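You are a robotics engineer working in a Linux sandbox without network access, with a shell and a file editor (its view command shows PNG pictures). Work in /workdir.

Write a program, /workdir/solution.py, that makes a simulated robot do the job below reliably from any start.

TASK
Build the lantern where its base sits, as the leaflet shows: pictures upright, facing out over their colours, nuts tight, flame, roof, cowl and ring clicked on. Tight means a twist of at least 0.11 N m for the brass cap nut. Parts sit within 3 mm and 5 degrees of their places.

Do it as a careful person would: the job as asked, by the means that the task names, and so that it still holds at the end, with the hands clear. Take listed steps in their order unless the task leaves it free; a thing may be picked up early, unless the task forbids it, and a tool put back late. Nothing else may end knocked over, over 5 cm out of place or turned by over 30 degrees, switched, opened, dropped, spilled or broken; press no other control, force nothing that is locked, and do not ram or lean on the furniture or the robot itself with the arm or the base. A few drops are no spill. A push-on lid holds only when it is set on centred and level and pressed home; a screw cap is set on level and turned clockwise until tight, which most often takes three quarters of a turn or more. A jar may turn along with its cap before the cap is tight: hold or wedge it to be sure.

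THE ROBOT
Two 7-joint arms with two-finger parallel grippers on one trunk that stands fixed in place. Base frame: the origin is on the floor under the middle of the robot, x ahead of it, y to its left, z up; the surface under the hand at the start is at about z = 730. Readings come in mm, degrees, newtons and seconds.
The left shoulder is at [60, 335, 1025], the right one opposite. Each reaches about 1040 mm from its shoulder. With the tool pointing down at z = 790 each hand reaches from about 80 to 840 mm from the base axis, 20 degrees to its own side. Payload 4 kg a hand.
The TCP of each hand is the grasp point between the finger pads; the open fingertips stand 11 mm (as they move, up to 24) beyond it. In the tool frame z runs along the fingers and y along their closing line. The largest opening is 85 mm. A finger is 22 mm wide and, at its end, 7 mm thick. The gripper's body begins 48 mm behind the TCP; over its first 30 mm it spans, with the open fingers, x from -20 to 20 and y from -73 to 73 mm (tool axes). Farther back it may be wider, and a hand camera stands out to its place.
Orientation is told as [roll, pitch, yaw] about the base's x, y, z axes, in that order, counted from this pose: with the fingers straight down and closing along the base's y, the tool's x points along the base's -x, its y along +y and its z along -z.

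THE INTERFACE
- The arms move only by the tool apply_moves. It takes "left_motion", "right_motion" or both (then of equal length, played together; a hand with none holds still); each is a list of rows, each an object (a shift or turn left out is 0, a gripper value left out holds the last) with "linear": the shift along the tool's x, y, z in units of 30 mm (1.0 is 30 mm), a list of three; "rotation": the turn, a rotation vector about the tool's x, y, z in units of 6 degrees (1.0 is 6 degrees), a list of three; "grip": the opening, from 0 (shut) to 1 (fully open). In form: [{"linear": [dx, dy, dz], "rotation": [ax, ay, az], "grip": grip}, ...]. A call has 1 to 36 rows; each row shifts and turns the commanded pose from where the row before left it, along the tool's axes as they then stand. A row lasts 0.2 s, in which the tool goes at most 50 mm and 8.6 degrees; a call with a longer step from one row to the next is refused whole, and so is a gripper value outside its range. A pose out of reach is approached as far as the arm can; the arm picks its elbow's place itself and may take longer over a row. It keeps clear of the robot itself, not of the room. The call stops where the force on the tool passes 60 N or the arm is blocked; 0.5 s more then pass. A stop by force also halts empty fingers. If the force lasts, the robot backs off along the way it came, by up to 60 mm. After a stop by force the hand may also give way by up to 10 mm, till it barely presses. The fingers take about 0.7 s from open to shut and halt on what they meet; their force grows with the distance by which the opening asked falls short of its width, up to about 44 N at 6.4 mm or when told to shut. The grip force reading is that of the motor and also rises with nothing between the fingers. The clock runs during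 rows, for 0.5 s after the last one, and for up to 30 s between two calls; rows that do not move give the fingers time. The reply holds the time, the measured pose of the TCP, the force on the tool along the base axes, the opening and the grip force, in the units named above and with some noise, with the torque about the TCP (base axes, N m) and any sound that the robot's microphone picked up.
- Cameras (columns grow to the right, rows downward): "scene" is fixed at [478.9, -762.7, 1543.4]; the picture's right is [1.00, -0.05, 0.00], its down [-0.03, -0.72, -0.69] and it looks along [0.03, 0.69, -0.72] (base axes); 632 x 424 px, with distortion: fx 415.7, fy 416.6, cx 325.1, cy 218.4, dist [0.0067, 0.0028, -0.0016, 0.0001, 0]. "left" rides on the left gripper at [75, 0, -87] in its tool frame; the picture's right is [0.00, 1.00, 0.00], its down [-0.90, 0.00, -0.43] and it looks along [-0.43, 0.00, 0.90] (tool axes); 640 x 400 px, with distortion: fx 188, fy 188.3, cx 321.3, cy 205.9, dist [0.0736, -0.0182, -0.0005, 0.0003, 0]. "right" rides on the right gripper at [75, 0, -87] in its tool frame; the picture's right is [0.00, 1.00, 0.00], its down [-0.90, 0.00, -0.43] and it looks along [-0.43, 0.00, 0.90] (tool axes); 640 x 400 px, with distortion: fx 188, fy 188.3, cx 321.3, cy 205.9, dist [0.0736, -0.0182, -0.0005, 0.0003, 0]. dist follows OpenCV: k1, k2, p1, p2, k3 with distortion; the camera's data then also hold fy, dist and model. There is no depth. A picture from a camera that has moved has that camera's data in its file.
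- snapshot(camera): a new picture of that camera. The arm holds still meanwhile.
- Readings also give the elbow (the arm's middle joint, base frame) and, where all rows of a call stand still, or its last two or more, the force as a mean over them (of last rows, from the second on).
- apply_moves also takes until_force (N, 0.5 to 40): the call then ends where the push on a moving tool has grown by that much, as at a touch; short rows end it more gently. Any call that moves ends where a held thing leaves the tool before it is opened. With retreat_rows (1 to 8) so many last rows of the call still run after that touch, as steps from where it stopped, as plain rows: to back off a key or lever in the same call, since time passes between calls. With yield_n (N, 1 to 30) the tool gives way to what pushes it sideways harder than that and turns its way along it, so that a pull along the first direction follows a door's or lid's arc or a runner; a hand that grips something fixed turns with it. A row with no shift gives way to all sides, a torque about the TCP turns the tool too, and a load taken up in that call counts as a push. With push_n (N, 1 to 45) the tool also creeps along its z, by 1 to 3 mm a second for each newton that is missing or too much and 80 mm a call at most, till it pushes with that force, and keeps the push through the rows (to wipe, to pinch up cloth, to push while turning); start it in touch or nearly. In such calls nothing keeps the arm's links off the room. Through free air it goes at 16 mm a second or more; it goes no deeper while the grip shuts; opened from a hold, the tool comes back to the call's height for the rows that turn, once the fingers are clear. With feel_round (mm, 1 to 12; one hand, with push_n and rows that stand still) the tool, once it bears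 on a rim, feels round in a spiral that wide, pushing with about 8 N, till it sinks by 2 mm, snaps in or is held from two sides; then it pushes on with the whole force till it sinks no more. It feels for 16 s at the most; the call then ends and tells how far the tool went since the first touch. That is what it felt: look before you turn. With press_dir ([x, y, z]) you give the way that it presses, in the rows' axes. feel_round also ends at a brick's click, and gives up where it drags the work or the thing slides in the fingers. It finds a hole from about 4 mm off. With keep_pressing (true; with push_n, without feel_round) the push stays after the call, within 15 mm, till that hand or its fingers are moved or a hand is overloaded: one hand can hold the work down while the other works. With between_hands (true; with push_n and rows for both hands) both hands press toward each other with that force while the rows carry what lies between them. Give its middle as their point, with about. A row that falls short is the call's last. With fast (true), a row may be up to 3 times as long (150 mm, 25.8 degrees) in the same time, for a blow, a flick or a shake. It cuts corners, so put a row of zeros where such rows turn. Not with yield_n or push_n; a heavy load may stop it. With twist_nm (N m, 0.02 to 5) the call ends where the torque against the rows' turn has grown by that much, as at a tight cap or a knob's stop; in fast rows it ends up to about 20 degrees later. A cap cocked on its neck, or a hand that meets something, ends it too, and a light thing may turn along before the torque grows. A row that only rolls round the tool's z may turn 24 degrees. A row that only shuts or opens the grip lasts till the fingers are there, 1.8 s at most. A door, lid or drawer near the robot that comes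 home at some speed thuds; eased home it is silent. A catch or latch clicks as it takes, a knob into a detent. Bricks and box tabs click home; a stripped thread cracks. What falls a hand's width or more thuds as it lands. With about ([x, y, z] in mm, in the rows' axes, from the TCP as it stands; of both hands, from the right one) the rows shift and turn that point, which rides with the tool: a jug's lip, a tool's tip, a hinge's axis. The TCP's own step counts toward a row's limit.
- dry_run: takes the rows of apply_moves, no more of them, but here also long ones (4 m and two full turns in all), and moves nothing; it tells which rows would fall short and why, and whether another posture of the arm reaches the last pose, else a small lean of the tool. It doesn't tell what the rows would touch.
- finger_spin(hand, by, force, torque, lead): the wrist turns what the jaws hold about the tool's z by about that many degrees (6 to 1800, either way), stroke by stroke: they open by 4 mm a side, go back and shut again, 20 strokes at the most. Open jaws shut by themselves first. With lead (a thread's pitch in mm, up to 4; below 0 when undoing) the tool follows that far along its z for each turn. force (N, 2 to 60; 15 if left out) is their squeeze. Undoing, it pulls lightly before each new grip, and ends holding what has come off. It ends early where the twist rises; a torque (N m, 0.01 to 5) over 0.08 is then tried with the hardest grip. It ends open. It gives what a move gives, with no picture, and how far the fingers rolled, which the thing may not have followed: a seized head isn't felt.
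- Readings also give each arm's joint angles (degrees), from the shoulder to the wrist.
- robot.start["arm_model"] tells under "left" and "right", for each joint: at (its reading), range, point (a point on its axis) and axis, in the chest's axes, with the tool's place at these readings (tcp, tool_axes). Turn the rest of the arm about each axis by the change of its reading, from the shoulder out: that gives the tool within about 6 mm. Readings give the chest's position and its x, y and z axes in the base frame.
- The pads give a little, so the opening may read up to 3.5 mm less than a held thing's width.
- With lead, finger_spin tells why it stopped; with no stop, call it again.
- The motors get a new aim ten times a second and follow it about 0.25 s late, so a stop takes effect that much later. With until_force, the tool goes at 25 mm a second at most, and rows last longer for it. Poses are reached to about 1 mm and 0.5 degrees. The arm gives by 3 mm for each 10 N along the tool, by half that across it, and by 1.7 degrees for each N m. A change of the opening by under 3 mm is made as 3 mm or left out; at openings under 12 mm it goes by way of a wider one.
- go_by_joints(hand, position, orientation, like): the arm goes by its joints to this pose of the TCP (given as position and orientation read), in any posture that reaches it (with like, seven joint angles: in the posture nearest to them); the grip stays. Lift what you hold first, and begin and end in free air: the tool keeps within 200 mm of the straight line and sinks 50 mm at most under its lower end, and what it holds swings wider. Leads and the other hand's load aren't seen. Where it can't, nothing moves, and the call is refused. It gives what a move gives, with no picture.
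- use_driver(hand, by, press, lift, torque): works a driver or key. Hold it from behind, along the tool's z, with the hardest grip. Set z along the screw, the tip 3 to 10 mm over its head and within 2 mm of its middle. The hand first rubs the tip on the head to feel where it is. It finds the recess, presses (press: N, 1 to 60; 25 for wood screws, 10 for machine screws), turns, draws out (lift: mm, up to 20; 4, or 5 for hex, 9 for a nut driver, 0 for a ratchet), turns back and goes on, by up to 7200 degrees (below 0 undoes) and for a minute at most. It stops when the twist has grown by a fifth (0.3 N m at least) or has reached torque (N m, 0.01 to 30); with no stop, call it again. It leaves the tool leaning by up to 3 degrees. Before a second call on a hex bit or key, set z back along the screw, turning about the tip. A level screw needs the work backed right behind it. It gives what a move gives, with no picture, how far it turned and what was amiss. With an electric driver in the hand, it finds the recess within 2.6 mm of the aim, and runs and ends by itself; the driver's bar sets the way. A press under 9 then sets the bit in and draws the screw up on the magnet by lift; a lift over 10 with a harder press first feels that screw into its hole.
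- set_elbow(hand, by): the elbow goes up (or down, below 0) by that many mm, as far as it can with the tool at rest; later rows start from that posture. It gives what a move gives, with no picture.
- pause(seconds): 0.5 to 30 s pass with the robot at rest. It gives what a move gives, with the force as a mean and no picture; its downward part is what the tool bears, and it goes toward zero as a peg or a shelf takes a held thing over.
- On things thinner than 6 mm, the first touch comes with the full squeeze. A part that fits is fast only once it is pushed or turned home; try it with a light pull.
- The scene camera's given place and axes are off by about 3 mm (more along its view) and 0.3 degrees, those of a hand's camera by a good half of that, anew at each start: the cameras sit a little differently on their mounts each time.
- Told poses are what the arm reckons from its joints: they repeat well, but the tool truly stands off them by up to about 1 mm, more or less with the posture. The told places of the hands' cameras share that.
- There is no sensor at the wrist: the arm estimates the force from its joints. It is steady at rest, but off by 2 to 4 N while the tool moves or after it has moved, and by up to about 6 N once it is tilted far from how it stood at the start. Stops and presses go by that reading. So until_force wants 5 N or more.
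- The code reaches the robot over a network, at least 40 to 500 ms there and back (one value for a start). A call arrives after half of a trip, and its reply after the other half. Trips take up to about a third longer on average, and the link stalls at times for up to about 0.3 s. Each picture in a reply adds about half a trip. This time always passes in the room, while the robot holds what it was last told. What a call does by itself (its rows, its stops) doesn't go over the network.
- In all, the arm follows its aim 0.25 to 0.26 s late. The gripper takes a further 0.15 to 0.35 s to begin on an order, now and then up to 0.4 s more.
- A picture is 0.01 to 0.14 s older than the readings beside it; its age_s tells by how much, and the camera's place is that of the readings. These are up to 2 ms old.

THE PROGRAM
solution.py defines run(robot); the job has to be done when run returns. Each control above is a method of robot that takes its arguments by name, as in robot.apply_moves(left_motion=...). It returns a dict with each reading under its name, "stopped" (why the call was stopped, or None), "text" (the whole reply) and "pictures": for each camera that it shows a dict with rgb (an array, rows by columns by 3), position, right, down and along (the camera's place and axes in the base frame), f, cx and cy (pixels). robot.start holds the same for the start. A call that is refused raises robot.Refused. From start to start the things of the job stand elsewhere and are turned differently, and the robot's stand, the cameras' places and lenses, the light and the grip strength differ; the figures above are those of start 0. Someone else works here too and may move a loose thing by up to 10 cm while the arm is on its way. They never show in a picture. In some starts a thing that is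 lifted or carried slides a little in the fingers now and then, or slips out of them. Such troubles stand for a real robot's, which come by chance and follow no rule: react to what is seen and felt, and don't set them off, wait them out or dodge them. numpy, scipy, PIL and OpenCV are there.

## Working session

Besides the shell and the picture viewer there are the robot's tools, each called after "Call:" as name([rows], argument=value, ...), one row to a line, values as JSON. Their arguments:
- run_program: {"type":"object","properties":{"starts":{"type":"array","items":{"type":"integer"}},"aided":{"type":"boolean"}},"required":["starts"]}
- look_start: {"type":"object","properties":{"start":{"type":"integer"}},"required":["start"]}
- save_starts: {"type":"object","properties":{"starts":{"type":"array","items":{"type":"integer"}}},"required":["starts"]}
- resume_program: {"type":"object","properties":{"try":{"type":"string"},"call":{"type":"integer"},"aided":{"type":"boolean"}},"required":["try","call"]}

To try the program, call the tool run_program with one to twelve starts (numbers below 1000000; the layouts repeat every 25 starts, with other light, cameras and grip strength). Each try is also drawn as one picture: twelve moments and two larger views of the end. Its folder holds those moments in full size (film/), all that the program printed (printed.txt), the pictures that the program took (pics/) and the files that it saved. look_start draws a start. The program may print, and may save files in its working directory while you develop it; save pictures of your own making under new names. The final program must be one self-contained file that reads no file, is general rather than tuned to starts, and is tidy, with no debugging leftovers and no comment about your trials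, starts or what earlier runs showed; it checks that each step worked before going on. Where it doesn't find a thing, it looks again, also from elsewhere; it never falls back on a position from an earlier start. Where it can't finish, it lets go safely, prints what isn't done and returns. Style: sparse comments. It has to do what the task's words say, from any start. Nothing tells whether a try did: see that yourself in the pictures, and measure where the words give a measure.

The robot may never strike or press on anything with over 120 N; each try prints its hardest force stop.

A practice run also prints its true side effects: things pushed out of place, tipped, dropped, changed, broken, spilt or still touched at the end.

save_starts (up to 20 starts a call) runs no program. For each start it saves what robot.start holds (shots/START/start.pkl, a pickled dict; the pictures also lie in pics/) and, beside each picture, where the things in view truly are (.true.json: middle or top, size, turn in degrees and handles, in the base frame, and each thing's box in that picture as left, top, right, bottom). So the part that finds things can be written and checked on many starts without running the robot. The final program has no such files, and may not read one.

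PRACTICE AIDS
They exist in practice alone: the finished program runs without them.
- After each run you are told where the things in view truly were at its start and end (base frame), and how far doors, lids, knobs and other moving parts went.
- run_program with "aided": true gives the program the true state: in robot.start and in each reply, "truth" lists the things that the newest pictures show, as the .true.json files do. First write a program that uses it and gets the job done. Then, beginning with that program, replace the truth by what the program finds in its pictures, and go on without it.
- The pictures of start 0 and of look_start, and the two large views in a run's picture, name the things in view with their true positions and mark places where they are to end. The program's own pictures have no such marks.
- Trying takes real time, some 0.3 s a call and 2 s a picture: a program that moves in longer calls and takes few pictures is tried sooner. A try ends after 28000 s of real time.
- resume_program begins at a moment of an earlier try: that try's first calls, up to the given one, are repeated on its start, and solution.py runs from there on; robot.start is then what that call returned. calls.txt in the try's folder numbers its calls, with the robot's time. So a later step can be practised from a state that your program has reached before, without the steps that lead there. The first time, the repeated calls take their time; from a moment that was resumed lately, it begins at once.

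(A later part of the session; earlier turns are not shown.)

Call:
run_program(starts=[0,1,3,4,6,9,10,16,19,21,23,24], aided=true)

```text
start 0: the program ran to its end; ended at 2293 s after 735 calls; force stops 0; side effects: none; picture: runs/015_start0/film.png
truly, at the start (base frame, mm): candle cup middle [473.0, -390.0, 750.0], turned 27.0 degrees; candle body middle [605.0, -315.0, 759.0], turned 180.0 degrees; battery middle [612.0, -425.0, 743.0], turned 1.0 degrees; grooved post middle [760.0, 310.0, 802.0], turned -90.0 degrees; grooved post middle [760.0, 250.0, 802.0], turned -90.0 degrees; grooved post middle [760.0, 190.0, 802.0], turned -90.0 degrees; grooved post middle [760.0, 130.0, 802.0], turned -90.0 degrees; leaf panel middle [665.0, 280.0, 797.0], turned -90.0 degrees; sun panel middle [560.0, 165.0, 797.0], turned -90.0 degrees; wave panel middle [560.0, 280.0, 797.0], turned -90.0 degrees; flower panel middle [665.0, 165.0, 797.0], turned -90.0 degrees; top frame middle [715.0, -310.0, 755.0], turned -90.0 degrees; flame top middle [500.0, -310.0, 758.0], turned 18.0 degrees; brass cap nut middle [821.0, 60.0, 740.0], turned -74.0 degrees; brass cap nut middle [515.0, 256.0, 749.0], turned -169.0 degrees; brass cap nut middle [473.0, 157.0, 749.0], turned 22.0 degrees
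truly, at the end (base frame, mm): grooved post middle [606.0, 30.0, 814.0], turned -90.0 degrees; grooved post middle [605.0, -80.0, 814.0], turned 179.0 degrees; grooved post middle [716.0, -80.0, 814.0], turned -90.0 degrees; leaf panel middle [606.0, -25.0, 817.0], turned -90.0 degrees; sun panel middle [660.0, -80.0, 817.0], turned 0.0 degrees; top frame middle [660.0, -25.0, 881.0], turned -89.0 degrees; brass cap nut middle [821.0, 60.0, 740.0], turned -74.0 degrees; brass cap nut middle [606.0, -80.0, 895.0], turned -32.0 degrees; brass cap nut middle [716.0, -80.0, 895.0], turned 98.0 degrees; brass cap nut middle [715.0, 30.0, 895.0], turned 52.0 degrees; lantern roof middle [660.0, -25.0, 914.0], turned -168.0 degrees; chimney cowl middle [660.0, -25.0, 956.0], turned -151.0 degrees; carrying ring middle [577.0, -289.0, 746.0], turned 159.0 degrees
GAVE UP cap nut
GAVE UP ring

start 1: the program ran to its end; ended at 2628 s after 833 calls; force stops 0; side effects: none; picture: runs/015_start1/film.png
truly, at the start (base frame, mm): candle cup middle [582.0, -347.0, 750.0], turned -84.0 degrees; candle body middle [732.0, -551.0, 750.0], turned 51.0 degrees; battery middle [536.0, -528.0, 743.0], turned 3.0 degrees; grooved post middle [760.0, 210.0, 802.0], turned -90.0 degrees; grooved post middle [760.0, 150.0, 802.0], turned -90.0 degrees; grooved post middle [760.0, 90.0, 802.0], turned -90.0 degrees; grooved post middle [760.0, 30.0, 802.0], turned -90.0 degrees; leaf panel middle [665.0, 180.0, 797.0], turned -90.0 degrees; sun panel middle [560.0, 65.0, 797.0], turned -90.0 degrees; wave panel middle [560.0, 180.0, 797.0], turned -90.0 degrees; flower panel middle [665.0, 65.0, 797.0], turned -90.0 degrees; top frame middle [715.0,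 -410.0, 755.0], turned -90.0 degrees; flame top middle [487.0, -393.0, 758.0], turned -98.0 degrees; brass cap nut middle [529.0, 153.0, 749.0], turned 117.0 degrees; brass cap nut middle [762.0, -159.0, 749.0], turned 170.0 degrees; brass cap nut middle [479.0, -150.0, 749.0], turned -6.0 degrees
truly, at the end (base frame, mm): grooved post middle [606.0, -70.0, 814.0], turned 180.0 degrees; grooved post middle [605.0, -180.0, 814.0], turned -90.0 degrees; grooved post middle [715.0, -70.0, 814.0], turned -90.0 degrees; grooved post middle [715.0, -180.0, 814.0], turned -89.0 degrees; leaf panel middle [606.0, -126.0, 817.0], turned -90.0 degrees; sun panel middle [661.0, -180.0, 817.0], turned 0.0 degrees; wave panel middle [716.0, -125.0, 817.0], turned 90.0 degrees; flower panel middle [661.0, -71.0, 817.0], turned -180.0 degrees; top frame middle [659.0, -125.0, 881.0], turned -90.0 degrees; brass cap nut middle [605.0, -180.0, 895.0], turned -173.0 degrees; brass cap nut middle [715.0, -180.0, 895.0], turned -79.0 degrees; brass cap nut middle [715.0, -70.0, 895.0], turned 153.0 degrees; brass cap nut middle [605.0, -70.0, 895.0], turned 147.0 degrees; lantern roof middle [660.0, -126.0, 914.0], turned -113.0 degrees; chimney cowl middle [660.0, -126.0, 956.0], turned -160.0 degrees; carrying ring middle [570.0, -418.0, 746.0], turned -167.0 degrees
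GAVE UP ring

start 3: the program ran to its end; ended at 2504 s after 770 calls; force stops 0; side effects: none; picture: runs/015_start3/film.png
truly, at the start (base frame, mm): candle cup middle [605.0, -240.0, 750.0], turned 180.0 degrees; candle body middle [503.0, -466.0, 750.0], turned 126.0 degrees; battery middle [543.0, -430.0, 743.0], turned 180.0 degrees; grooved post middle [760.0, 310.0, 802.0], turned -90.0 degrees; grooved post middle [760.0, 250.0, 802.0], turned -90.0 degrees; grooved post middle [760.0, 190.0, 802.0], turned -90.0 degrees; grooved post middle [760.0, 130.0, 802.0], turned -90.0 degrees; leaf panel middle [665.0, 280.0, 797.0], turned -90.0 degrees; sun panel middle [560.0, 165.0, 797.0], turned -90.0 degrees; wave panel middle [560.0, 280.0, 797.0], turned -90.0 degrees; flower panel middle [665.0, 165.0, 797.0], turned -90.0 degrees; top frame middle [715.0, -310.0, 755.0], turned -90.0 degrees; flame top middle [516.0, -285.0, 758.0], turned -21.0 degrees; brass cap nut middle [473.0, -14.0, 749.0], turned 143.0 degrees; brass cap nut middle [554.0, -214.0, 749.0], turned -138.0 degrees; brass cap nut middle [772.0, -61.0, 749.0], turned -12.0 degrees
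truly, at the end (base frame, mm): grooved post middle [606.0, 30.0, 814.0], turned -89.0 degrees; grooved post middle [606.0, -80.0, 814.0], turned 180.0 degrees; grooved post middle [716.0, 30.0, 814.0], turned -91.0 degrees; leaf panel middle [606.0, -25.0, 817.0], turned -90.0 degrees; sun panel middle [661.0, -80.0, 817.0], turned 0.0 degrees; flower panel middle [661.0, 30.0, 817.0], turned -180.0 degrees; top frame middle [661.0, -25.0, 881.0], turned -90.0 degrees; brass cap nut middle [605.0, -80.0, 895.0], turned -130.0 degrees; brass cap nut middle [716.0, 30.0, 895.0], turned 36.0 degrees; brass cap nut middle [715.0, -80.0, 895.0], turned 68.0 degrees; brass cap nut middle [606.0, 30.0, 895.0], turned 95.0 degrees; lantern roof middle [662.0, -25.0, 914.0], turned -163.0 degrees; chimney cowl middle [662.0, -25.0, 954.0], turned -78.0 degrees; carrying ring middle [662.0, -25.0, 988.0], turned 90.0 degrees

start 4: the program ran to its end; ended at 2520 s after 824 calls; force stops 0; side effects: none; picture: runs/015_start4/film.png
truly, at the start (base frame, mm): candle cup middle [473.0, -157.0, 750.0], turned -41.0 degrees; candle body middle [605.0, -295.0, 759.0], turned 150.0 degrees; battery middle [532.0, -384.0, 743.0], turned 1.0 degrees; grooved post middle [760.0, 360.0, 802.0], turned -90.0 degrees; grooved post middle [760.0, 300.0, 802.0], turned -90.0 degrees; grooved post middle [760.0, 240.0, 802.0], turned -90.0 degrees; grooved post middle [760.0, 180.0, 802.0], turned -90.0 degrees; leaf panel middle [665.0, 330.0, 797.0], turned -90.0 degrees; sun panel middle [560.0, 215.0, 797.0], turned -90.0 degrees; wave panel middle [560.0, 330.0, 797.0], turned -90.0 degrees; flower panel middle [665.0, 215.0, 797.0], turned -90.0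 degrees; top frame middle [715.0, -260.0, 755.0], turned -90.0 degrees; flame top middle [459.0, 50.0, 758.0], turned -117.0 degrees; brass cap nut middle [439.0, 250.0, 740.0], turned 82.0 degrees; brass cap nut middle [695.0, 150.0, 749.0], turned -33.0 degrees; brass cap nut middle [448.0, -7.0, 740.0], turned -151.0 degrees
truly, at the end (base frame, mm): grooved post middle [604.0, 81.0, 814.0], turned -90.0 degrees; grooved post middle [604.0, -29.0, 814.0], turned 179.0 degrees; grooved post middle [715.0, 81.0, 814.0], turned -89.0 degrees; leaf panel middle [604.0, 26.0, 817.0], turned -90.0 degrees; sun panel middle [659.0, -30.0, 817.0], turned 0.0 degrees; flower panel middle [658.0, 81.0, 817.0], turned 180.0 degrees; top frame middle [660.0, 26.0, 881.0], turned -90.0 degrees; brass cap nut middle [605.0, 81.0, 895.0], turned 141.0 degrees; brass cap nut middle [604.0, -29.0, 895.0], turned 55.0 degrees; brass cap nut middle [715.0, 81.0, 895.0], turned 55.0 degrees; brass cap nut middle [714.0, -29.0, 895.0], turned 125.0 degrees; lantern roof middle [660.0, 27.0, 914.0], turned -152.0 degrees; chimney cowl middle [660.0, 27.0, 954.0], turned -172.0 degrees; carrying ring middle [659.0, 27.0, 988.0], turned 89.0 degrees; box of coloured card middle [495.0, -780.0, 769.0], turned 180.0 degrees; stapler arm middle [248.0, -800.0, 798.0], turned to -0.0 degrees (shut 0.0, open 9.0)
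truly, parts that move: stapler arm turns from 0 (shut) to 9 (open) degrees: -0 at the start, -0 to -0 on the way, -0 at the end

start 6: the program ran to its end; ended at 2323 s after 779 calls; force stops 0; side effects: none; picture: runs/015_start6/film.png
truly, at the start (base frame, mm): candle cup middle [536.0, -287.0, 750.0], turned -10.0 degrees; candle body middle [641.0, -451.0, 750.0], turned -42.0 degrees; battery middle [516.0, -373.0, 764.0], turned 42.0 degrees; grooved post middle [760.0, 310.0, 802.0], turned -90.0 degrees; grooved post middle [760.0, 250.0, 802.0], turned -90.0 degrees; grooved post middle [760.0, 190.0, 802.0], turned -90.0 degrees; grooved post middle [760.0, 130.0, 802.0], turned -90.0 degrees; leaf panel middle [665.0, 280.0, 797.0], turned -90.0 degrees; sun panel middle [560.0, 165.0, 797.0], turned -90.0 degrees; wave panel middle [560.0, 280.0, 797.0], turned -90.0 degrees; flower panel middle [665.0, 165.0, 797.0], turned -90.0 degrees; top frame middle [715.0, -310.0, 755.0], turned -90.0 degrees; flame top middle [451.0, -247.0, 749.0], turned -3.0 degrees; brass cap nut middle [517.0, 359.0, 740.0], turned -114.0 degrees; brass cap nut middle [651.0, 78.0, 749.0], turned -166.0 degrees; brass cap nut middle [486.0, 210.0, 749.0], turned -82.0 degrees
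truly, at the end (base frame, mm): grooved post middle [605.0, 31.0, 814.0], turned -91.0 degrees; grooved post middle [605.0, -80.0, 814.0], turned -180.0 degrees; grooved post middle [715.0, 31.0, 814.0], turned -90.0 degrees; leaf panel middle [604.0, -25.0, 817.0], turned -90.0 degrees; sun panel middle [661.0, -80.0, 817.0], turned 0.0 degrees; flower panel middle [661.0, 30.0, 817.0], turned -180.0 degrees; top frame middle [660.0, -24.0, 881.0], turned -90.0 degrees; brass cap nut middle [605.0, 30.0, 895.0], turned -75.0 degrees; brass cap nut middle [605.0, -80.0, 895.0], turned -81.0 degrees; brass cap nut middle [715.0, 30.0, 895.0], turned 76.0 degrees; brass cap nut middle [715.0, -80.0, 895.0], turned 112.0 degrees; lantern roof middle [659.0, -24.0, 914.0], turned -164.0 degrees; chimney cowl middle [659.0, -24.0, 954.0], turned -93.0 degrees; carrying ring middle [659.0, -24.0, 988.0], turned 91.0 degrees

start 9: the program ran to its end; ended at 3392 s after 1083 calls; force stops 0; side effects: none; picture: runs/015_start9/film.png
truly, at the start (base frame, mm): candle cup middle [786.0, 44.0, 750.0], turned 140.0 degrees; candle body middle [599.0, -407.0, 750.0], turned -49.0 degrees; battery middle [663.0, -386.0, 755.0], turned 168.0 degrees; grooved post middle [760.0, 360.0, 802.0], turned -90.0 degrees; grooved post middle [760.0, 300.0, 802.0], turned -90.0 degrees; grooved post middle [760.0, 240.0, 802.0], turned -90.0 degrees; grooved post middle [760.0, 180.0, 802.0], turned -90.0 degrees; leaf panel middle [665.0, 330.0, 797.0], turned -90.0 degrees; sun panel middle [560.0, 215.0, 797.0], turned -90.0 degrees; wave panel middle [560.0, 330.0, 797.0], turned -90.0 degrees; flower panel middle [665.0, 215.0, 797.0], turned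 -90.0 degrees; top frame middle [715.0, -260.0, 755.0], turned -90.0 degrees; flame top middle [471.0, 28.0, 758.0], turned 61.0 degrees; brass cap nut middle [518.0, 377.0, 749.0], turned 91.0 degrees; brass cap nut middle [439.0, 231.0, 740.0], turned -72.0 degrees; brass cap nut middle [660.0, -75.0, 749.0], turned 99.0 degrees
truly, at the end (base frame, mm): candle cup middle [659.0, 25.0, 762.0], turned 132.0 degrees; candle body middle [659.0, 25.0, 775.0], turned -14.0 degrees; grooved post middle [604.0, 81.0, 814.0], turned -91.0 degrees; grooved post middle [604.0, -29.0, 814.0], turned 179.0 degrees; grooved post middle [714.0, 80.0, 814.0], turned -90.0 degrees; grooved post middle [714.0, -30.0, 814.0], turned -90.0 degrees; leaf panel middle [604.0, 26.0, 817.0], turned -90.0 degrees; sun panel middle [659.0, -30.0, 817.0], turned -1.0 degrees; wave panel middle [715.0, 26.0, 817.0], turned 90.0 degrees; flower panel middle [659.0, 80.0, 817.0], turned 180.0 degrees; top frame middle [726.0, -295.0, 754.0], turned -103.0 degrees; flame top middle [659.0, 25.0, 820.0], turned 89.0 degrees; brass cap nut middle [714.0, 80.0, 895.0], turned 23.0 degrees; brass cap nut middle [604.0, 81.0, 895.0], turned 2.0 degrees; brass cap nut middle [604.0, -29.0, 895.0], turned 114.0 degrees; brass cap nut middle [714.0, -30.0, 895.0], turned 146.0 degrees
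GAVE UP top frame
GAVE UP roof

start 10: the program ran to its end; ended at 2674 s after 833 calls; force stops 0; side effects: none; picture: runs/015_start10/film.png
truly, at the start (base frame, mm): candle cup middle [529.0, -228.0, 750.0], turned 3.0 degrees; candle body middle [606.0, -356.0, 759.0], turned -155.0 degrees; battery middle [585.0, -487.0, 755.0], turned 155.0 degrees; grooved post middle [760.0, 310.0, 802.0], turned -90.0 degrees; grooved post middle [760.0, 250.0, 802.0], turned -90.0 degrees; grooved post middle [760.0, 190.0, 802.0], turned -90.0 degrees; grooved post middle [760.0, 130.0, 802.0], turned -90.0 degrees; leaf panel middle [665.0, 280.0, 797.0], turned -90.0 degrees; sun panel middle [560.0, 165.0, 797.0], turned -90.0 degrees; wave panel middle [560.0, 280.0, 797.0], turned -90.0 degrees; flower panel middle [665.0, 165.0, 797.0], turned -90.0 degrees; top frame middle [715.0, -310.0, 755.0], turned -90.0 degrees; flame top middle [469.0, -263.0, 758.0], turned -11.0 degrees; brass cap nut middle [500.0, -25.0, 749.0], turned 86.0 degrees; brass cap nut middle [837.0, 118.0, 740.0], turned 178.0 degrees; brass cap nut middle [445.0, 132.0, 740.0], turned 161.0 degrees
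truly, at the end (base frame, mm): grooved post middle [605.0, 30.0, 814.0], turned -90.0 degrees; grooved post middle [605.0, -79.0, 814.0], turned -180.0 degrees; grooved post middle [715.0, 31.0, 814.0], turned -90.0 degrees; grooved post middle [715.0, -79.0, 814.0], turned -89.0 degrees; leaf panel middle [605.0, -25.0, 817.0], turned -90.0 degrees; sun panel middle [660.0, -79.0, 817.0], turned 0.0 degrees; flower panel middle [660.0, 30.0, 817.0], turned -179.0 degrees; top frame middle [660.0, -24.0, 881.0], turned -90.0 degrees; brass cap nut middle [605.0, 30.0, 895.0], turned -42.0 degrees; brass cap nut middle [715.0, -79.0, 895.0], turned 92.0 degrees; brass cap nut middle [605.0, -80.0, 895.0], turned -16.0 degrees; brass cap nut middle [715.0, 31.0, 895.0], turned -143.0 degrees; lantern roof middle [661.0, -24.0, 914.0], turned -167.0 degrees; chimney cowl middle [661.0, -24.0, 954.0], turned -4.0 degrees; carrying ring middle [661.0, -24.0, 988.0], turned -90.0 degrees

start 16: the program ran to its end; ended at 2055 s after 751 calls; force stops 0; side effects: none; picture: runs/015_start16/film.png
truly, at the start (base frame, mm): candle cup middle [507.0, -85.0, 750.0], turned 61.0 degrees; candle body middle [571.0, -319.0, 759.0], turned 5.0 degrees; battery middle [507.0, -371.0, 764.0], turned 17.0 degrees; grooved post middle [760.0, 310.0, 802.0], turned -90.0 degrees; grooved post middle [760.0, 250.0, 802.0], turned -90.0 degrees; grooved post middle [760.0, 190.0, 802.0], turned -90.0 degrees; grooved post middle [760.0, 130.0, 802.0], turned -90.0 degrees; leaf panel middle [665.0, 280.0, 797.0], turned -90.0 degrees; sun panel middle [560.0, 165.0, 797.0], turned -90.0 degrees; wave panel middle [560.0, 280.0, 797.0], turned -90.0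 degrees; flower panel middle [665.0, 165.0, 797.0], turned -90.0 degrees; top frame middle [715.0, -310.0, 755.0], turned -90.0 degrees; flame top middle [460.0, -272.0, 758.0], turned 149.0 degrees; brass cap nut middle [538.0, -243.0, 749.0], turned 144.0 degrees; brass cap nut middle [605.0, 107.0, 749.0], turned 118.0 degrees; brass cap nut middle [472.0, 4.0, 749.0], turned 148.0 degrees
truly, at the end (base frame, mm): grooved post middle [605.0, 31.0, 814.0], turned -89.0 degrees; grooved post middle [605.0, -79.0, 814.0], turned 180.0 degrees; grooved post middle [715.0, 31.0, 814.0], turned -90.0 degrees; grooved post middle [716.0, -79.0, 814.0], turned -90.0 degrees; leaf panel middle [604.0, -24.0, 817.0], turned -90.0 degrees; sun panel middle [661.0, -79.0, 817.0], turned 0.0 degrees; wave panel middle [715.0, -24.0, 817.0], turned 91.0 degrees; flower panel middle [659.0, 31.0, 817.0], turned 180.0 degrees; top frame middle [660.0, -24.0, 881.0], turned -90.0 degrees; brass cap nut middle [538.0, -243.0, 749.0], turned 144.0 degrees; brass cap nut middle [715.0, 31.0, 895.0], turned -131.0 degrees; brass cap nut middle [471.0, 1.0, 749.0], turned 148.0 degrees; brass cap nut middle [605.0, 31.0, 895.0], turned 33.0 degrees; lantern roof middle [740.0, -175.0, 773.0], turned 180.0 degrees; chimney cowl middle [662.0, -12.0, 841.0], turned -37.0 degrees
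GAVE UP cap nut
GAVE UP cap nut
GAVE UP roof

start 19: the program ran to its end; ended at 2488 s after 797 calls; force stops 0; side effects: none; picture: runs/015_start19/film.png
truly, at the start (base frame, mm): candle cup middle [574.0, -55.0, 750.0], turned -135.0 degrees; candle body middle [604.0, -268.0, 759.0], turned 93.0 degrees; battery middle [650.0, -403.0, 755.0], turned 146.0 degrees; grooved post middle [760.0, 410.0, 802.0], turned -90.0 degrees; grooved post middle [760.0, 350.0, 802.0], turned -90.0 degrees; grooved post middle [760.0, 290.0, 802.0], turned -90.0 degrees; grooved post middle [760.0, 230.0, 802.0], turned -90.0 degrees; leaf panel middle [665.0, 380.0, 797.0], turned -90.0 degrees; sun panel middle [560.0, 265.0, 797.0], turned -90.0 degrees; wave panel middle [560.0, 380.0, 797.0], turned -90.0 degrees; flower panel middle [665.0, 265.0, 797.0], turned -90.0 degrees; top frame middle [715.0, -210.0, 755.0], turned -90.0 degrees; flame top middle [480.0, -264.0, 758.0], turned -6.0 degrees; brass cap nut middle [504.0, 363.0, 749.0], turned 54.0 degrees; brass cap nut middle [610.0, 193.0, 749.0], turned -143.0 degrees; brass cap nut middle [485.0, -102.0, 749.0], turned -32.0 degrees
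truly, at the end (base frame, mm): grooved post middle [605.0, 20.0, 814.0], turned -91.0 degrees; grooved post middle [716.0, 20.0, 814.0], turned -90.0 degrees; leaf panel middle [606.0, 76.0, 817.0], turned -90.0 degrees; sun panel middle [661.0, 20.0, 817.0], turned 0.0 degrees; top frame middle [660.0, 76.0, 881.0], turned -89.0 degrees; brass cap nut middle [606.0, 131.0, 895.0], turned 122.0 degrees; brass cap nut middle [716.0, 131.0, 895.0], turned -48.0 degrees; brass cap nut middle [605.0, 21.0, 895.0], turned 74.0 degrees; brass cap nut middle [715.0, 21.0, 895.0], turned -35.0 degrees; lantern roof middle [660.0, 76.0, 914.0], turned -154.0 degrees; chimney cowl middle [660.0, 76.0, 954.0], turned 145.0 degrees; carrying ring middle [660.0, 76.0, 987.0], turned -91.0 degrees; box of coloured card middle [495.0, -730.0, 769.0], turned 180.0 degrees; stapler arm middle [248.0, -750.0, 798.0], turned to -0.0 degrees (shut 0.0, open 9.0); stapler middle [250.0, -750.0, 773.0], turned -172.0 degrees
truly, parts that move: stapler arm turns from 0 (shut) to 9 (open) degrees: -0 at the start, -0 to -0 on the way, -0 at the end

start 21: the program ran to its end; ended at 2173 s after 777 calls; force stops 0; side effects: none; picture: runs/015_start21/film.png
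truly, at the start (base frame, mm): candle cup middle [605.0, -240.0, 750.0], turned 180.0 degrees; candle body middle [522.0, -304.0, 759.0], turned -160.0 degrees; battery middle [515.0, -440.0, 755.0], turned -165.0 degrees; grooved post middle [760.0, 310.0, 802.0], turned -90.0 degrees; grooved post middle [760.0, 250.0, 802.0], turned -90.0 degrees; grooved post middle [760.0, 190.0, 802.0], turned -90.0 degrees; grooved post middle [760.0, 130.0, 802.0], turned -90.0 degrees; leaf panel middle [665.0, 280.0, 797.0], turned -90.0 degrees; sun panel middle [560.0, 165.0, 797.0], turned -90.0 degrees; wave panel middle [560.0, 280.0, 797.0], turned -90.0 degrees; flower panel middle [665.0, 165.0, 797.0], turned -90.0 degrees; top frame middle [715.0, -310.0, 755.0], turned -90.0 degrees; flame top middle [511.0, -109.0, 758.0], turned 30.0 degrees; brass cap nut middle [797.0, 11.0, 749.0], turned -133.0 degrees; brass cap nut middle [495.0, 16.0, 749.0], turned -35.0 degrees; brass cap nut middle [507.0, 75.0, 749.0], turned -95.0 degrees
truly, at the end (base frame, mm): grooved post middle [605.0, 31.0, 814.0], turned -90.0 degrees; grooved post middle [605.0, -80.0, 814.0], turned -180.0 degrees; grooved post middle [715.0, 30.0, 814.0], turned -92.0 degrees; grooved post middle [716.0, -80.0, 814.0], turned -90.0 degrees; leaf panel middle [605.0, -24.0, 817.0], turned -90.0 degrees; sun panel middle [661.0, -79.0, 817.0], turned 0.0 degrees; flower panel middle [661.0, 31.0, 817.0], turned 180.0 degrees; top frame middle [660.0, -24.0, 881.0], turned -90.0 degrees; brass cap nut middle [797.0, 11.0, 749.0], turned -133.0 degrees; brass cap nut middle [715.0, 30.0, 895.0], turned 122.0 degrees; brass cap nut middle [605.0, 30.0, 895.0], turned -13.0 degrees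; brass cap nut middle [605.0, -80.0, 895.0], turned -174.0 degrees; lantern roof middle [660.0, -24.0, 914.0], turned -167.0 degrees; chimney cowl middle [660.0, -24.0, 956.0], turned 147.0 degrees; carrying ring middle [660.0, -24.0, 990.0], turned -90.0 degrees
GAVE UP cap nut

start 23: the program ran to its end; ended at 2517 s after 829 calls; force stops 0; side effects: none; picture: runs/015_start23/film.png
truly, at the start (base frame, mm): candle cup middle [469.0, -405.0, 750.0], turned 75.0 degrees; candle body middle [684.0, -551.0, 750.0], turned 70.0 degrees; battery middle [592.0, -462.0, 764.0], turned -20.0 degrees; grooved post middle [760.0, 210.0, 802.0], turned -90.0 degrees; grooved post middle [760.0, 150.0, 802.0], turned -90.0 degrees; grooved post middle [760.0, 90.0, 802.0], turned -90.0 degrees; grooved post middle [760.0, 30.0, 802.0], turned -90.0 degrees; leaf panel middle [665.0, 180.0, 797.0], turned -90.0 degrees; sun panel middle [560.0, 65.0, 797.0], turned -90.0 degrees; wave panel middle [560.0, 180.0, 797.0], turned -90.0 degrees; flower panel middle [665.0, 65.0, 797.0], turned -90.0 degrees; top frame middle [715.0, -410.0, 755.0], turned -90.0 degrees; flame top middle [643.0, -244.0, 758.0], turned -101.0 degrees; brass cap nut middle [555.0, -239.0, 749.0], turned 167.0 degrees; brass cap nut middle [483.0, -307.0, 749.0], turned 86.0 degrees; brass cap nut middle [488.0, -14.0, 749.0], turned -35.0 degrees
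truly, at the end (base frame, mm): grooved post middle [605.0, -70.0, 814.0], turned 180.0 degrees; grooved post middle [605.0, -179.0, 814.0], turned -90.0 degrees; grooved post middle [715.0, -71.0, 814.0], turned -91.0 degrees; grooved post middle [715.0, -181.0, 814.0], turned -90.0 degrees; leaf panel middle [604.0, -124.0, 817.0], turned -90.0 degrees; sun panel middle [661.0, -180.0, 817.0], turned -1.0 degrees; wave panel middle [715.0, -126.0, 817.0], turned 90.0 degrees; flower panel middle [659.0, -70.0, 817.0], turned 180.0 degrees; top frame middle [660.0, -124.0, 881.0], turned -90.0 degrees; brass cap nut middle [715.0, -180.0, 895.0], turned -92.0 degrees; brass cap nut middle [605.0, -179.0, 895.0], turned -164.0 degrees; brass cap nut middle [605.0, -69.0, 895.0], turned 47.0 degrees; brass cap nut middle [715.0, -70.0, 895.0], turned -173.0 degrees; lantern roof middle [660.0, -124.0, 914.0], turned -168.0 degrees; chimney cowl middle [500.0, -507.0, 750.0], turned 85.0 degrees; carrying ring middle [561.0, -325.0, 746.0], turned -37.0 degrees
GAVE UP cowl
GAVE UP ring

start 24: the program ran to its end; ended at 1970 s after 673 calls; force stops 0; side effects: none; picture: runs/015_start24/film.png
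truly, at the start (base frame, mm): candle cup middle [486.0, -392.0, 750.0], turned 102.0 degrees; candle body middle [671.0, -434.0, 750.0], turned 152.0 degrees; battery middle [533.0, -330.0, 764.0], turned -46.0 degrees; grooved post middle [760.0, 310.0, 802.0], turned -90.0 degrees; grooved post middle [760.0, 250.0, 802.0], turned -90.0 degrees; grooved post middle [760.0, 190.0, 802.0], turned -90.0 degrees; grooved post middle [760.0, 130.0, 802.0], turned -90.0 degrees; leaf panel middle [665.0, 280.0, 797.0], turned -90.0 degrees; sun panel middle [560.0, 165.0, 797.0], turned -90.0 degrees; wave panel middle [560.0, 280.0, 797.0], turned -90.0 degrees; flower panel middle [665.0, 165.0, 797.0], turned -90.0 degrees; top frame middle [715.0, -310.0, 755.0], turned -90.0 degrees; flame top middle [527.0, -96.0, 758.0], turned -165.0 degrees; brass cap nut middle [494.0, 204.0, 749.0], turned 167.0 degrees; brass cap nut middle [762.0, -46.0, 749.0], turned -143.0 degrees; brass cap nut middle [562.0, -48.0, 749.0], turned 99.0 degrees
truly, at the end (base frame, mm): grooved post middle [605.0, 31.0, 814.0], turned -90.0 degrees; grooved post middle [606.0, -80.0, 814.0], turned 179.0 degrees; grooved post middle [716.0, 31.0, 814.0], turned -90.0 degrees; grooved post middle [716.0, -79.0, 814.0], turned -90.0 degrees; leaf panel middle [606.0, -25.0, 817.0], turned -89.0 degrees; sun panel middle [661.0, -80.0, 817.0], turned 0.0 degrees; wave panel middle [717.0, -24.0, 817.0], turned 90.0 degrees; flower panel middle [661.0, 31.0, 817.0], turned -180.0 degrees; top frame middle [660.0, -24.0, 881.0], turned -90.0 degrees; flame top middle [661.0, -23.0, 820.0], turned -77.0 degrees; brass cap nut middle [716.0, 31.0, 895.0], turned -55.0 degrees; brass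 cap nut middle [716.0, -79.0, 895.0], turned -8.0 degrees; brass cap nut middle [606.0, -80.0, 895.0], turned 163.0 degrees; brass cap nut middle [447.0, -163.0, 740.0], turned -48.0 degrees; lantern roof middle [740.0, -175.0, 773.0], turned 180.0 degrees; chimney cowl middle [468.0, -242.0, 753.0], turned 178.0 degrees
GAVE UP cap nut
GAVE UP roof
GAVE UP cowl
GAVE UP ring
```

```bash
cd /workdir; cat tools/ev.sh; for s in 0 1 3 4 6 9 10 16 19 21 23 24; do echo "== $s"; grep -E "Trouble|GAVE|MOVED|recover failed|Stopped|Traceback" runs/015_start$s/log.txt | cut -c1-190; done
```

```text
#!/bin/bash
# ev.sh RUN START [T0 T1]: events
awk -v a=${3:-0} -v b=${4:-99999} '$1+0>=a && $1+0<=b' /workdir/runs/0$1_start$2/log.txt | grep -E "${P:-PICKED|Trouble|GAVE|DONE|CLICK|LOWERED|Traceback|Stopped|Not done}" | sed -E 's/ +/ /g; s/\[ /[/g; s/ \]/]/g; s/ yaw [-0-9.]+$//; s/TRUE-est/T/; s/real [0-9]+//' | cut -c1-${C:-110}
== 0
1923.8 Trouble: the cap nut cannot be reached.
1946.8 Trouble: the cap nut cannot be reached.
1969.9 Trouble: the cap nut cannot be reached.
1993.2 Trouble: the cap nut cannot be reached.
1993.2 GAVE UP cap nut the cap nut could not be fitted
2236.3 Trouble: the right arm was held up.
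2253.9 Trouble: the right arm was held up.
2271.5 Trouble: the right arm was held up.
2289.4 Trouble: the right arm was held up.
2289.4 GAVE UP ring the ring could not be fitted
== 1
2426.7 Trouble: the right arm was held up.
2493.7 Trouble: the right arm was held up.
2545.9 Trouble: the right arm was held up.
2608.9 Trouble: the right arm was held up.
2608.9 GAVE UP ring the ring could not be fitted
== 3
== 4
 130.3 MOVED candle cup [473.0, -157.0, 750.0] [528.0, -94.0, 750.0] 0 install/locate/inspect/move
== 6
2127.6 Trouble: the fingers missed the ring.
2172.6 Trouble: the fingers missed the ring.
== 9
 949.1 MOVED top frame [714.0, -260.0, 800.0] [723.0, -295.0, 755.0] 0 install/insert/move
 949.1 Trouble: the top frame slipped out.
1209.2 Trouble: the top frame cannot be made out.
1556.8 Trouble: the top frame cannot be made out.
1909.3 Trouble: the top frame cannot be made out.
1909.3 GAVE UP top frame the top frame could not be fitted
2746.5 MOVED brass cap nut [439.0, 231.0, 785.0] [613.0, -273.0, 749.0] 88 install/set_aside/put_down/move
2746.5 Trouble: the cap nut slipped out.
3130.1 GAVE UP roof Traceback (most recent call last):
== 10
1380.2 Trouble: the right hand has no clear way.
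2004.3 MOVED brass cap nut [500.0, -25.0, 793.0] [479.0, -11.0, 751.0] 80 install/insert/move
2004.3 Trouble: the cap nut slipped out.
2008.8 MOVED brass cap nut [479.0, -11.0, 751.0] [435.0, -25.0, 740.0] 85 recover/park/move
2089.7 MOVED brass cap nut [608.0, 227.0, 753.0] [607.0, 226.0, 749.0] 0 install/set_aside/put_down/release
== 16
1075.5 Trouble: the right arm was held up.
1093.0 Trouble: the right arm was held up.
1110.7 Trouble: the right arm was held up.
1128.3 Trouble: the right arm was held up.
1128.3 GAVE UP cap nut the cap nut could not be fitted
1459.4 Trouble: the left arm was held up.
1537.9 Trouble: the left arm was held up.
1572.3 Trouble: the right arm was held up.
1576.0 Trouble: the right arm was held up.
1576.0 GAVE UP cap nut the cap nut could not be fitted
1854.7 Trouble: the right arm was held up.
1860.9 Trouble: the right arm was held up.
1867.3 Trouble: the right arm was held up.
1873.6 Trouble: the right arm was held up.
1873.6 GAVE UP roof the roof could not be fitted
== 19
1239.2 Trouble: a cap nut does not get tight.
== 21
 937.1 Trouble: the cap nut cannot be reached.
 965.8 Trouble: the right hand has no clear way.
 974.7 Trouble: the cap nut cannot be reached.
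 993.6 Trouble: the left hand has no clear way.
 993.6 GAVE UP cap nut the cap nut could not be fitted
1587.5 MOVED brass cap nut [507.0, 75.0, 749.0] [506.0, 82.0, 749.0] 0 install/pick/lift
1587.5 Trouble: the cap nut slipped out.
2096.1 Trouble: the ring slipped out.
== 23
2204.8 Trouble: the right arm was held up.
2256.9 Trouble: the right arm was held up.
2311.6 Trouble: the right arm was held up.
2361.6 Trouble: the right arm was held up.
2361.6 GAVE UP cowl the cowl could not be fitted
2411.0 Trouble: the fingers missed the ring.
2455.9 Trouble: the fingers missed the ring.
2506.7 Trouble: the right arm was held up.
2507.8 Trouble: the right arm was held up.
2507.8 GAVE UP ring the ring could not be fitted
2508.9 recover failed the right arm was held up
== 24
1843.7 Trouble: the right arm was held up.
1849.0 Trouble: the right arm was held up.
1854.4 Trouble: the right arm was held up.
1859.7 Trouble: the right arm was held up.
1859.7 GAVE UP cap nut the cap nut could not be fitted
1865.0 recover failed the right arm was held up
1882.6 Trouble: the right arm was held up.
1888.4 Trouble: the right arm was held up.
1893.7 Trouble: the right arm was held up.
1899.1 Trouble: the right arm was held up.
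1899.1 GAVE UP roof the roof could not be fitted
1904.5 recover failed the right arm was held up
1913.2 Trouble: the right arm was held up.
1918.5 Trouble: the right arm was held up.
1923.8 Trouble: the right arm was held up.
1929.2 Trouble: the right arm was held up.
1929.2 GAVE UP cowl the cowl could not be fitted
1934.5 recover failed the right arm was held up
1939.2 Trouble: the right arm was held up.
1944.5 Trouble: the right arm was held up.
1949.8 Trouble: the right arm was held up.
1955.2 Trouble: the right arm was held up.
1955.2 GAVE UP ring the ring could not be fitted
1960.5 recover failed the right arm was held up
1969.4 Stopped: the right arm was held up.
```

```bash
cd /workdir && cat tools/w.sh; for a in "0 2225 2240" "16 1060 1078" "24 1825 1850"; do echo "== $a"; tools/w.sh 15 $a 330; done
```

```text
#!/bin/bash
# w.sh RUN START T0 T1 [cols]: log window without joint angles
awk -v a=$3 -v b=$4 '$1+0>=a && $1+0<=b' /workdir/runs/0$1_start$2/log.txt | sed -E 's/ q \[[^]]*\]//; s/  +/ /g; s/\[ /[/g; s/ \]/]/g; s/stopped: the force on the tool changed/FORCE/; s/\{.until_force.: ([0-9]+)\}/uf\1/' | if [ -z "$M" ]; then sed -E 's/ M \[[^]]*\]//'; else cat; fi | grep -v " look " | cut -c1-${5:-190}
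== 0 2225 2240
2230.7 r move 8 [570.3 -302.3 786.2] [0. -20.1 -120.1] F [0.1 1.3 -0.1] g 84.8 0.1
2236.3 r move 22 [570.2 -281.3 785.6] [-1.9 -15.8 135.9] F [-0.5 0. -0.1] g 84.8 0.1 right hand out of reach, approached as far as the arm can: row 18 (row 18: joint 7 at its end (1 is at the shoulder); short by 1.0 mm and 3.0 degrees)
2236.3 Trouble: the right arm was held up.
2239.7 r move 13 [416.7 -445.3 999.1] [-0.4 10. 179.8] F [0.9 0.5 -0.7] g 84.8 0.0
== 16 1060 1078
1060.7 l move 22 [419.9 444.7 1000.4] [0.2 9.9 179.8] F [-1.3 -1.9 0.2] g 85.2 0.0
1064.4 r move 14 [512.4 -244.4 777.6] [0.1 -20.2 180.] F [-0.2 -2.2 -1.] g 85.2 0.0
1069.4 r move 18 [536.8 -268.1 777.6] [-0.3 -20.1 -90.1] F [0.1 -0.4 0.1] g 85.2 0.0
1075.5 r move 33 [555.1 -220.9 790.9] [-7. 1.7 135.2] F [-0.4 -1.7 0.4] g 85.2 0.0 right hand out of reach, approached as far as the arm can: row 21 (row 21: joint 7 at its end (1 is at the shoulder); short by 2.0 mm and 6.0 degrees)
1075.5 Trouble: the right arm was held up.
== 24 1825 1850
1832.7 r tighten finger_spin {'by': 1500, 'force': 20, 'torque': 0.16, 'lead': 0.4} [606. -79.8 914.2] [1.3 -0.3 35.6] F [-2.3 -2.1 -0.3] g 30.8 0.0 fingers rolled: 630.0 strokes: 7 stopped: the twist at the wrist rose to the torque asked for
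1833.6 r release 1 [606. -79.8 914.2] [1.3 -0.3 35.6] F [-2. -2.1 -0.4] g 30.8 0.1
1835.3 r release 5 [607.3 -81. 959.2] [1.3 -0.4 35.6] F [-1.6 -0.8 1.6] g 30.8 0.0
1835.3 DONE cap nut real 3086 TRUE-est [1. -0.6 0.3] tilt 0/0.0 yaw 163.0
1841.8 r move 28 [423.1 -161.7 767.6] [-0.1 -20. 180.] F [-3.6 -1.8 -0.6] g 85.1 0.1
1843.7 r move 18 [426.2 -159.5 772.4] [-0.8 -16.9 -165.7] F [-2.5 -1.4 -1.4] g 85.1 0.1 right hand out of reach, approached as far as the arm can: row 4 (row 4: joint 5, 7 at its end (1 is at the shoulder); short by 3.0 mm and 4.0 degrees)
1843.7 Trouble: the right arm was held up.
1844.8 r move 14 [425. -174.6 785.9] [0. -15.2 -167.1] F [-0.6 0.3 -1.] g 85.1 0.0 right hand out of reach, approached as far as the arm can: row 2 (row 2: joint 5, 7 at its end (1 is at the shoulder); short by 13.0 mm and 1.0 degrees)
1847.9 r recover 12 uf15 [433.1 -172.3 845.3] [0.1 -15.2 -167.1] F [-1.7 -2.4 -0.8] g 85.1 0.1
1849.0 r move 13 [431.1 -180.8 849.6] [0.5 -14.7 -168.1] F [-2.4 -0.2 -0.7] g 85.1 0.0 right hand out of reach, approached as far as the arm can: row 2 (row 2: joint 5, 7 at its end (1 is at the shoulder); short by 22.0 mm and 2.0 degrees)
1849.0 Trouble: the right arm was held up.
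```

```bash
cd /workdir && q() { awk -v a=$2 -v b=$3 '$1+0>=a && $1+0<=b' runs/015_start$1/log.txt | grep -v " look " | sed -E 's/ F \[[^]]*\]//; s/ M \[[^]]*\]//; s/  +/ /g; s/\[ /[/g; s/ \]/]/g; s/hand out of reach, approached as far as the arm can//; s/\(1 is at the shoulder\)//' | cut -c1-250; }; echo 0; q 0 2215 2237; echo 16; q 16 1055 1076;  q 16 1450 1460; q 16 1530 1577; q 16 1845 1861; echo 24; q 24 1833 1845; echo 1; q 1 2415 2427; echo 23; q 23 2190 2205; q 23 2495 2509
```

```text
0
2217.6 r move 15 [534.3 -394.3 788.7] [0. 19.9 -120.1] g 84.8 0.1 q [6 47 41 107 115 -55 -47]
2217.6 recognise ring [159, 160, 161] [574.9 -324.8 772.5] score 0.24 [566. -324.4 745.3] tilt 100 cpu 2
2217.6 recognise ring [159, 160, 161] [574.9 -324.8 772.5] {'thorough': True} score 0.24 [587.7 -312.8 750.5] tilt 87 cpu 7
2217.6 recognise ring [161, 160, 159] [571. -306. 747.3] score 0.67 [577.8 -289.7 745.3] tilt 100 cpu 1
2230.7 r move 8 [570.3 -302.3 786.2] [0. -20.1 -120.1] g 84.8 0.1 q [42 68 67 79 138 -75 -98]
2236.3 r move 22 [570.2 -281.3 785.6] [-1.9 -15.8 135.9] g 84.8 0.1 q [33 86 98 82 92 -114 -175] right : row 18 (row 18: joint 7 at its end ; short by 1.0 mm and 3.0 degrees)
2236.3 Trouble: the right arm was held up.
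16
1060.7 l move 22 [419.9 444.7 1000.4] [0.2 9.9 179.8] g 85.2 0.0 q [-7 6 16 110 -7 55 26]
1064.4 r move 14 [512.4 -244.4 777.6] [0.1 -20.2 180.] g 85.2 0.0 q [41 72 73 82 122 -93 -146]
1069.4 r move 18 [536.8 -268.1 777.6] [-0.3 -20.1 -90.1] g 85.2 0.0 q [55 65 67 95 136 -59 -70]
1075.5 r move 33 [555.1 -220.9 790.9] [-7. 1.7 135.2] g 85.2 0.0 q [53 82 97 102 92 -94 -176] right : row 21 (row 21: joint 7 at its end ; short by 2.0 mm and 6.0 degrees)
1075.5 Trouble: the right arm was held up.
1451.3 r move 11 [603.7 -83.6 943.8] [-0.1 0. -110.1] g 20.4 40.4 q [51 56 70 61 128 -91 -105]
1457.8 l post_helper 23 [515.5 -43.4 876.2] [-7.2 66.9 -158.3] g 84.7 0.1 q [73 59 9 83 64 72 -135] left : row 19 (row 19: the arm would meet the other arm; short by 18.0 mm and 2.0 degrees)
1459.4 l move 19 [499.6 28.9 894.5] [-9.6 58. -162.5] g 84.7 0.1 q [69 46 8 100 65 61 -134] left : row 4 (row 4: the arm would meet the other arm; short by 20.0 mm and 2.0 degrees)
1459.4 Trouble: the left arm was held up.
1536.1 l post_helper 23 [514.3 -41.8 875.4] [-7.7 66.9 -158.7] g 84.7 0.1 q [74 59 10 84 63 70 -135] left : row 19 (row 19: the arm would meet the other arm; short by 21.0 mm and 2.0 degrees)
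1537.9 l move 19 [500. 31.2 894.2] [-9.9 58. -163.] g 84.7 0.0 q [70 46 9 101 65 60 -134] left : row 4 (row 4: the arm would meet the other arm; short by 20.0 mm and 2.0 degrees)
1537.9 Trouble: the left arm was held up.
1544.3 l move 16 [417.6 443.9 1001.] [0. 10. -179.9] g 84.7 0.0 q [2 6 25 111 -8 55 26]
1545.3 r lift 1 {'until_force': 12} [603.2 -84.2 949.7] [-0.1 0.2 -110.] g 19.9 40.6 q [51 56 71 61 128 -92 -105]
1547.0 r lift 3 [604.3 -84.3 970.2] [-0.1 0.2 -110.] g 19.9 41.1 q [50 55 71 58 129 -94 -106]
1550.2 r move 12 [470. -2.2 805.5] [0. -0.1 -100.5] g 19.9 41.0 q [73 61 68 90 121 -71 -95]
1552.6 r put_down 8 {'until_force': 7} [470.2 -2.6 768.6] [0. -0.1 -100.5] g 19.9 40.5 q [72 64 65 91 118 -67 -94]
1554.5 r put_down 5 {'until_force': 7} [470.7 -2.1 764.1] [0. -0.1 -100.5] g 19.9 41.2 q [72 64 64 91 118 -67 -94]
1555.5 r put_down 1 [470.3 -3.1 764.1] [0. 0. -100.5] g 19.9 41.0 q [72 64 64 91 118 -67 -94]
1557.0 r release 1 [470.4 -2.9 764.2] [0. -0.1 -100.5] g 30.7 0.2 q [72 64 64 91 118 -67 -94]
1558.8 r release 5 [470.4 -2.7 809.5] [0. -0.1 -100.5] g 30.7 0.1 q [73 60 67 89 122 -71 -96]
1563.3 r move 18 [420.4 -446.6 1000.4] [-0.1 9.9 -179.8] g 30.7 0.1 q [45 35 102 111 136 -76 -111]
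1567.9 r move 18 [458.9 -22.1 778.6] [0.1 -19.9 -119.8] g 85.2 0.0 q [70 73 70 72 130 -89 -126]
1572.3 r move 22 [458.6 1.6 779.4] [-1. -10.4 170.9] g 85.2 0.0 q [71 86 97 84 93 -108 -175] right : row 13 (row 13: joint 7 at its end ; short by 2.0 mm and 7.0 degrees)
1572.3 Trouble: the right arm was held up.
1574.0 r move 23 [457.5 -0.7 873.2] [-1.2 -10.2 171.4] g 85.2 0.1 q [70 80 106 81 97 -118 -175] right : row 4 (row 4: joint 6, 7 at its end ; short by 32.0 mm and 1.0 degrees)
1576.0 r recover 12 {'until_force': 15} [459.3 -3.4 897.5] [-1.6 -10.1 171.5] g 85.2 0.1 q [69 77 106 79 99 -118 -175] right : row 6 (row 6: joint 6, 7 at its end ; short by 6.0 mm and 0.0 degrees)
1576.0 Trouble: the right arm was held up.
1576.0 GAVE UP cap nut the cap nut could not be fitted
1845.4 l release 1 [605.1 30.3 913.8] [-0.7 0.9 101.8] g 30.7 0.1 q [23 49 -13 57 10 74 44]
1847.2 l release 5 [603.9 29.9 959.1] [-0.7 0.9 101.8] g 30.7 0.0 q [23 47 -13 52 10 81 44]
1847.2 DONE cap nut real 2836 TRUE-est [110.4 2.1 0.7] tilt 0/0.0 yaw -131.0
1851.5 l move 17 [418.2 444.9 1000.2] [0. 10.1 180.] g 30.7 0.0 q [-13 6 9 111 -6 55 24]
1854.7 r move 17 [592.9 -301.8 908.7] [-10.3 -5.1 132.] g 85.2 0.0 q [34 78 110 87 92 -116 -175] right : row 9 (row 9: joint 6, 7 at its end ; short by 13.0 mm and 3.0 degrees)
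1854.7 Trouble: the right arm was held up.
1857.8 r move 11 [419.7 -446.5 999.9] [-0.2 9.9 179.8] g 85.2 0.1 q [41 46 111 111 128 -88 -101]
1860.9 r move 17 [593.3 -303. 910.6] [-10.7 -5.1 131.6] g 85.2 0.0 q [35 76 108 87 94 -114 -176] right : row 9 (row 9: joint 7 at its end ; short by 13.0 mm and 3.0 degrees)
1860.9 Trouble: the right arm was held up.
24
1833.6 r release 1 [606. -79.8 914.2] [1.3 -0.3 35.6] g 30.8 0.1 q [40 48 36 63 152 -76 28]
1835.3 r release 5 [607.3 -81. 959.2] [1.3 -0.4 35.6] g 30.8 0.0 q [39 46 36 58 153 -83 27]
1835.3 DONE cap nut real 3086 TRUE-est [1. -0.6 0.3] tilt 0/0.0 yaw 163.0
1841.8 r move 28 [423.1 -161.7 767.6] [-0.1 -20. 180.] g 85.1 0.1 q [22 47 3 96 170 -56 168]
1843.7 r move 18 [426.2 -159.5 772.4] [-0.8 -16.9 -165.7] g 85.1 0.1 q [23 46 1 97 175 -54 175] right : row 4 (row 4: joint 5, 7 at its end ; short by 3.0 mm and 4.0 degrees)
1843.7 Trouble: the right arm was held up.
1844.8 r move 14 [425. -174.6 785.9] [0. -15.2 -167.1] g 85.1 0.0 q [23 43 2 100 176 -53 175] right : row 2 (row 2: joint 5, 7 at its end ; short by 13.0 mm and 1.0 degrees)
1
2416.5 r pick 4 {'until_force': 7} [567. -407.9 762.6] [0. -47.7 -65.9] g 58.4 0.1 q [-125 -79 -111 107 -52 23 138]
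2417.4 r pick 1 [567.1 -407.8 760.7] [0. -47.6 -65.9] g 58.4 0.2 q [-125 -79 -111 107 -54 24 139]
2418.6 r pick 2 [567.4 -408. 760.7] [0. -47.6 -66.4] g 58.4 0.4 q [-125 -80 -111 107 -53 24 138]
2420.9 r pick 1 [568.5 -408.8 762.9] [0. -47.9 -66.4] g 40.0 41.1 q [-125 -80 -110 107 -53 24 138]
2422.7 r lift 5 [567. -409.6 804.8] [0.1 -47.7 -66.4] g 40.0 41.7 q [-124 -75 -107 108 -49 27 139]
2422.7 PICKED ring right cost 4.6 open 58.4 lean 48->54 
2426.7 r move 18 [573.3 -436. 814.7] [9. 29.2 -81.8] g 40.0 41.6 q [-175 -80 -92 82 -93 117 170] right : row 13 (row 13: joint 1, 6 at its end ; short by 3.0 mm and 5.0 degrees)
2426.7 Trouble: the right arm was held up.
23
2194.1 r move 9 [497.5 -503.6 804.4] [-0.2 -17.8 89.2] g 68.3 0.1 q [-175 -78 -90 90 -80 108 -5]
2194.1 fit COWL [138] sup 0.57 d [0. 0.1 -0.] rot [-0. 0. 0.2] -> [497.9 -499.7 737.7] t17.7@-91 off
2195.6 r pick 2 [497.5 -503.5 786.7] [-0.2 -17.9 89.2] g 68.3 0.1 q [-175 -81 -89 91 -83 108 -5]
2197.3 r pick 4 {'until_force': 7} [497. -503.4 761.4] [-0.2 -17.9 89.2] g 68.3 0.0 q [-175 -85 -89 92 -86 109 -4]
2198.2 r pick 1 [496.9 -503.6 759.1] [-0.2 -17.8 89.2] g 68.3 0.0 q [-175 -86 -88 92 -87 110 -4]
2199.3 r pick 2 [498.3 -503.7 759.4] [0. -17.6 89.6] g 68.3 0.0 q [-175 -85 -89 91 -86 108 -4]
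2201.3 r pick 1 [498.1 -503.9 759.3] [-0.1 -17.7 89.4] g 50.2 38.6 q [-175 -85 -89 91 -86 108 -4]
2203.0 r lift 5 [497.8 -503.3 804.1] [0. -17.7 89.5] g 50.2 38.8 q [-175 -79 -89 90 -80 108 -5]
2203.0 PICKED cowl right cost 2.8 open 68 lean 18->0 
2204.8 r move 21 [497.9 -501.4 939.8] [0.1 -17.4 89.5] g 50.2 39.0 q [-175 -67 -82 82 -71 118 -10] right : row 5 (row 5: joint 1, 6 at its end ; short by 21.0 mm and 0.0 degrees)
2204.8 Trouble: the right arm was held up.
2496.0 r pick 2 [531.4 -335.7 762.1] [2. -37.5 28.7] g 58.7 0.0 q [-166 -58 -128 128 -110 72 -35]
2497.1 r pick 2 [533.1 -335.6 763.2] [1.4 -37.7 29.1] g 58.7 0.0 q [-166 -58 -128 128 -111 72 -34]
2498.2 r pick 2 [531.7 -335.8 763.4] [2. -37.5 28.7] g 58.7 0.1 q [-166 -58 -128 128 -110 72 -35]
2500.2 r pick 1 [532.5 -335.8 764.] [1.7 -37.7 28.7] g 39.9 38.2 q [-166 -58 -128 128 -111 72 -35]
2501.9 r lift 5 [532.4 -336.6 808.4] [1.8 -37.6 28.7] g 39.9 38.3 q [-164 -51 -124 128 -103 69 -40]
2501.9 PICKED ring right cost 5.4 open 58.4 lean 38->63 
2506.7 r move 36 [559.3 -387.8 811.2] [-43.5 -5.9 152.6] g 39.9 38.8 q [-175 -77 -102 96 -96 117 56] right : row 20 (row 20: joint 1, 6 at its end ; short by 4.0 mm and 3.0 degrees)
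2506.7 Trouble: the right arm was held up.
2507.8 r lift 5 [556.3 -390. 817.4] [-43.5 -5.9 152.5] g 39.9 38.5 q [-175 -77 -102 96 -95 118 56] right : row 2 (row 2: joint 1, 6 at its end ; short by 10.0 mm and 0.0 degrees)
2507.8 Trouble: the right arm was held up.
2507.8 GAVE UP ring the ring could not be fitted
2508.9 r lift 5 [553.5 -392.7 824.2] [-42.8 -5.6 152.3] g 39.9 38.6 q [-175 -76 -101 96 -94 118 56] right : row 2 (row 2: joint 1, 6 at its end ; short by 10.0 mm and 0.0 degrees)
2508.9 recover failed the right arm was held up
```

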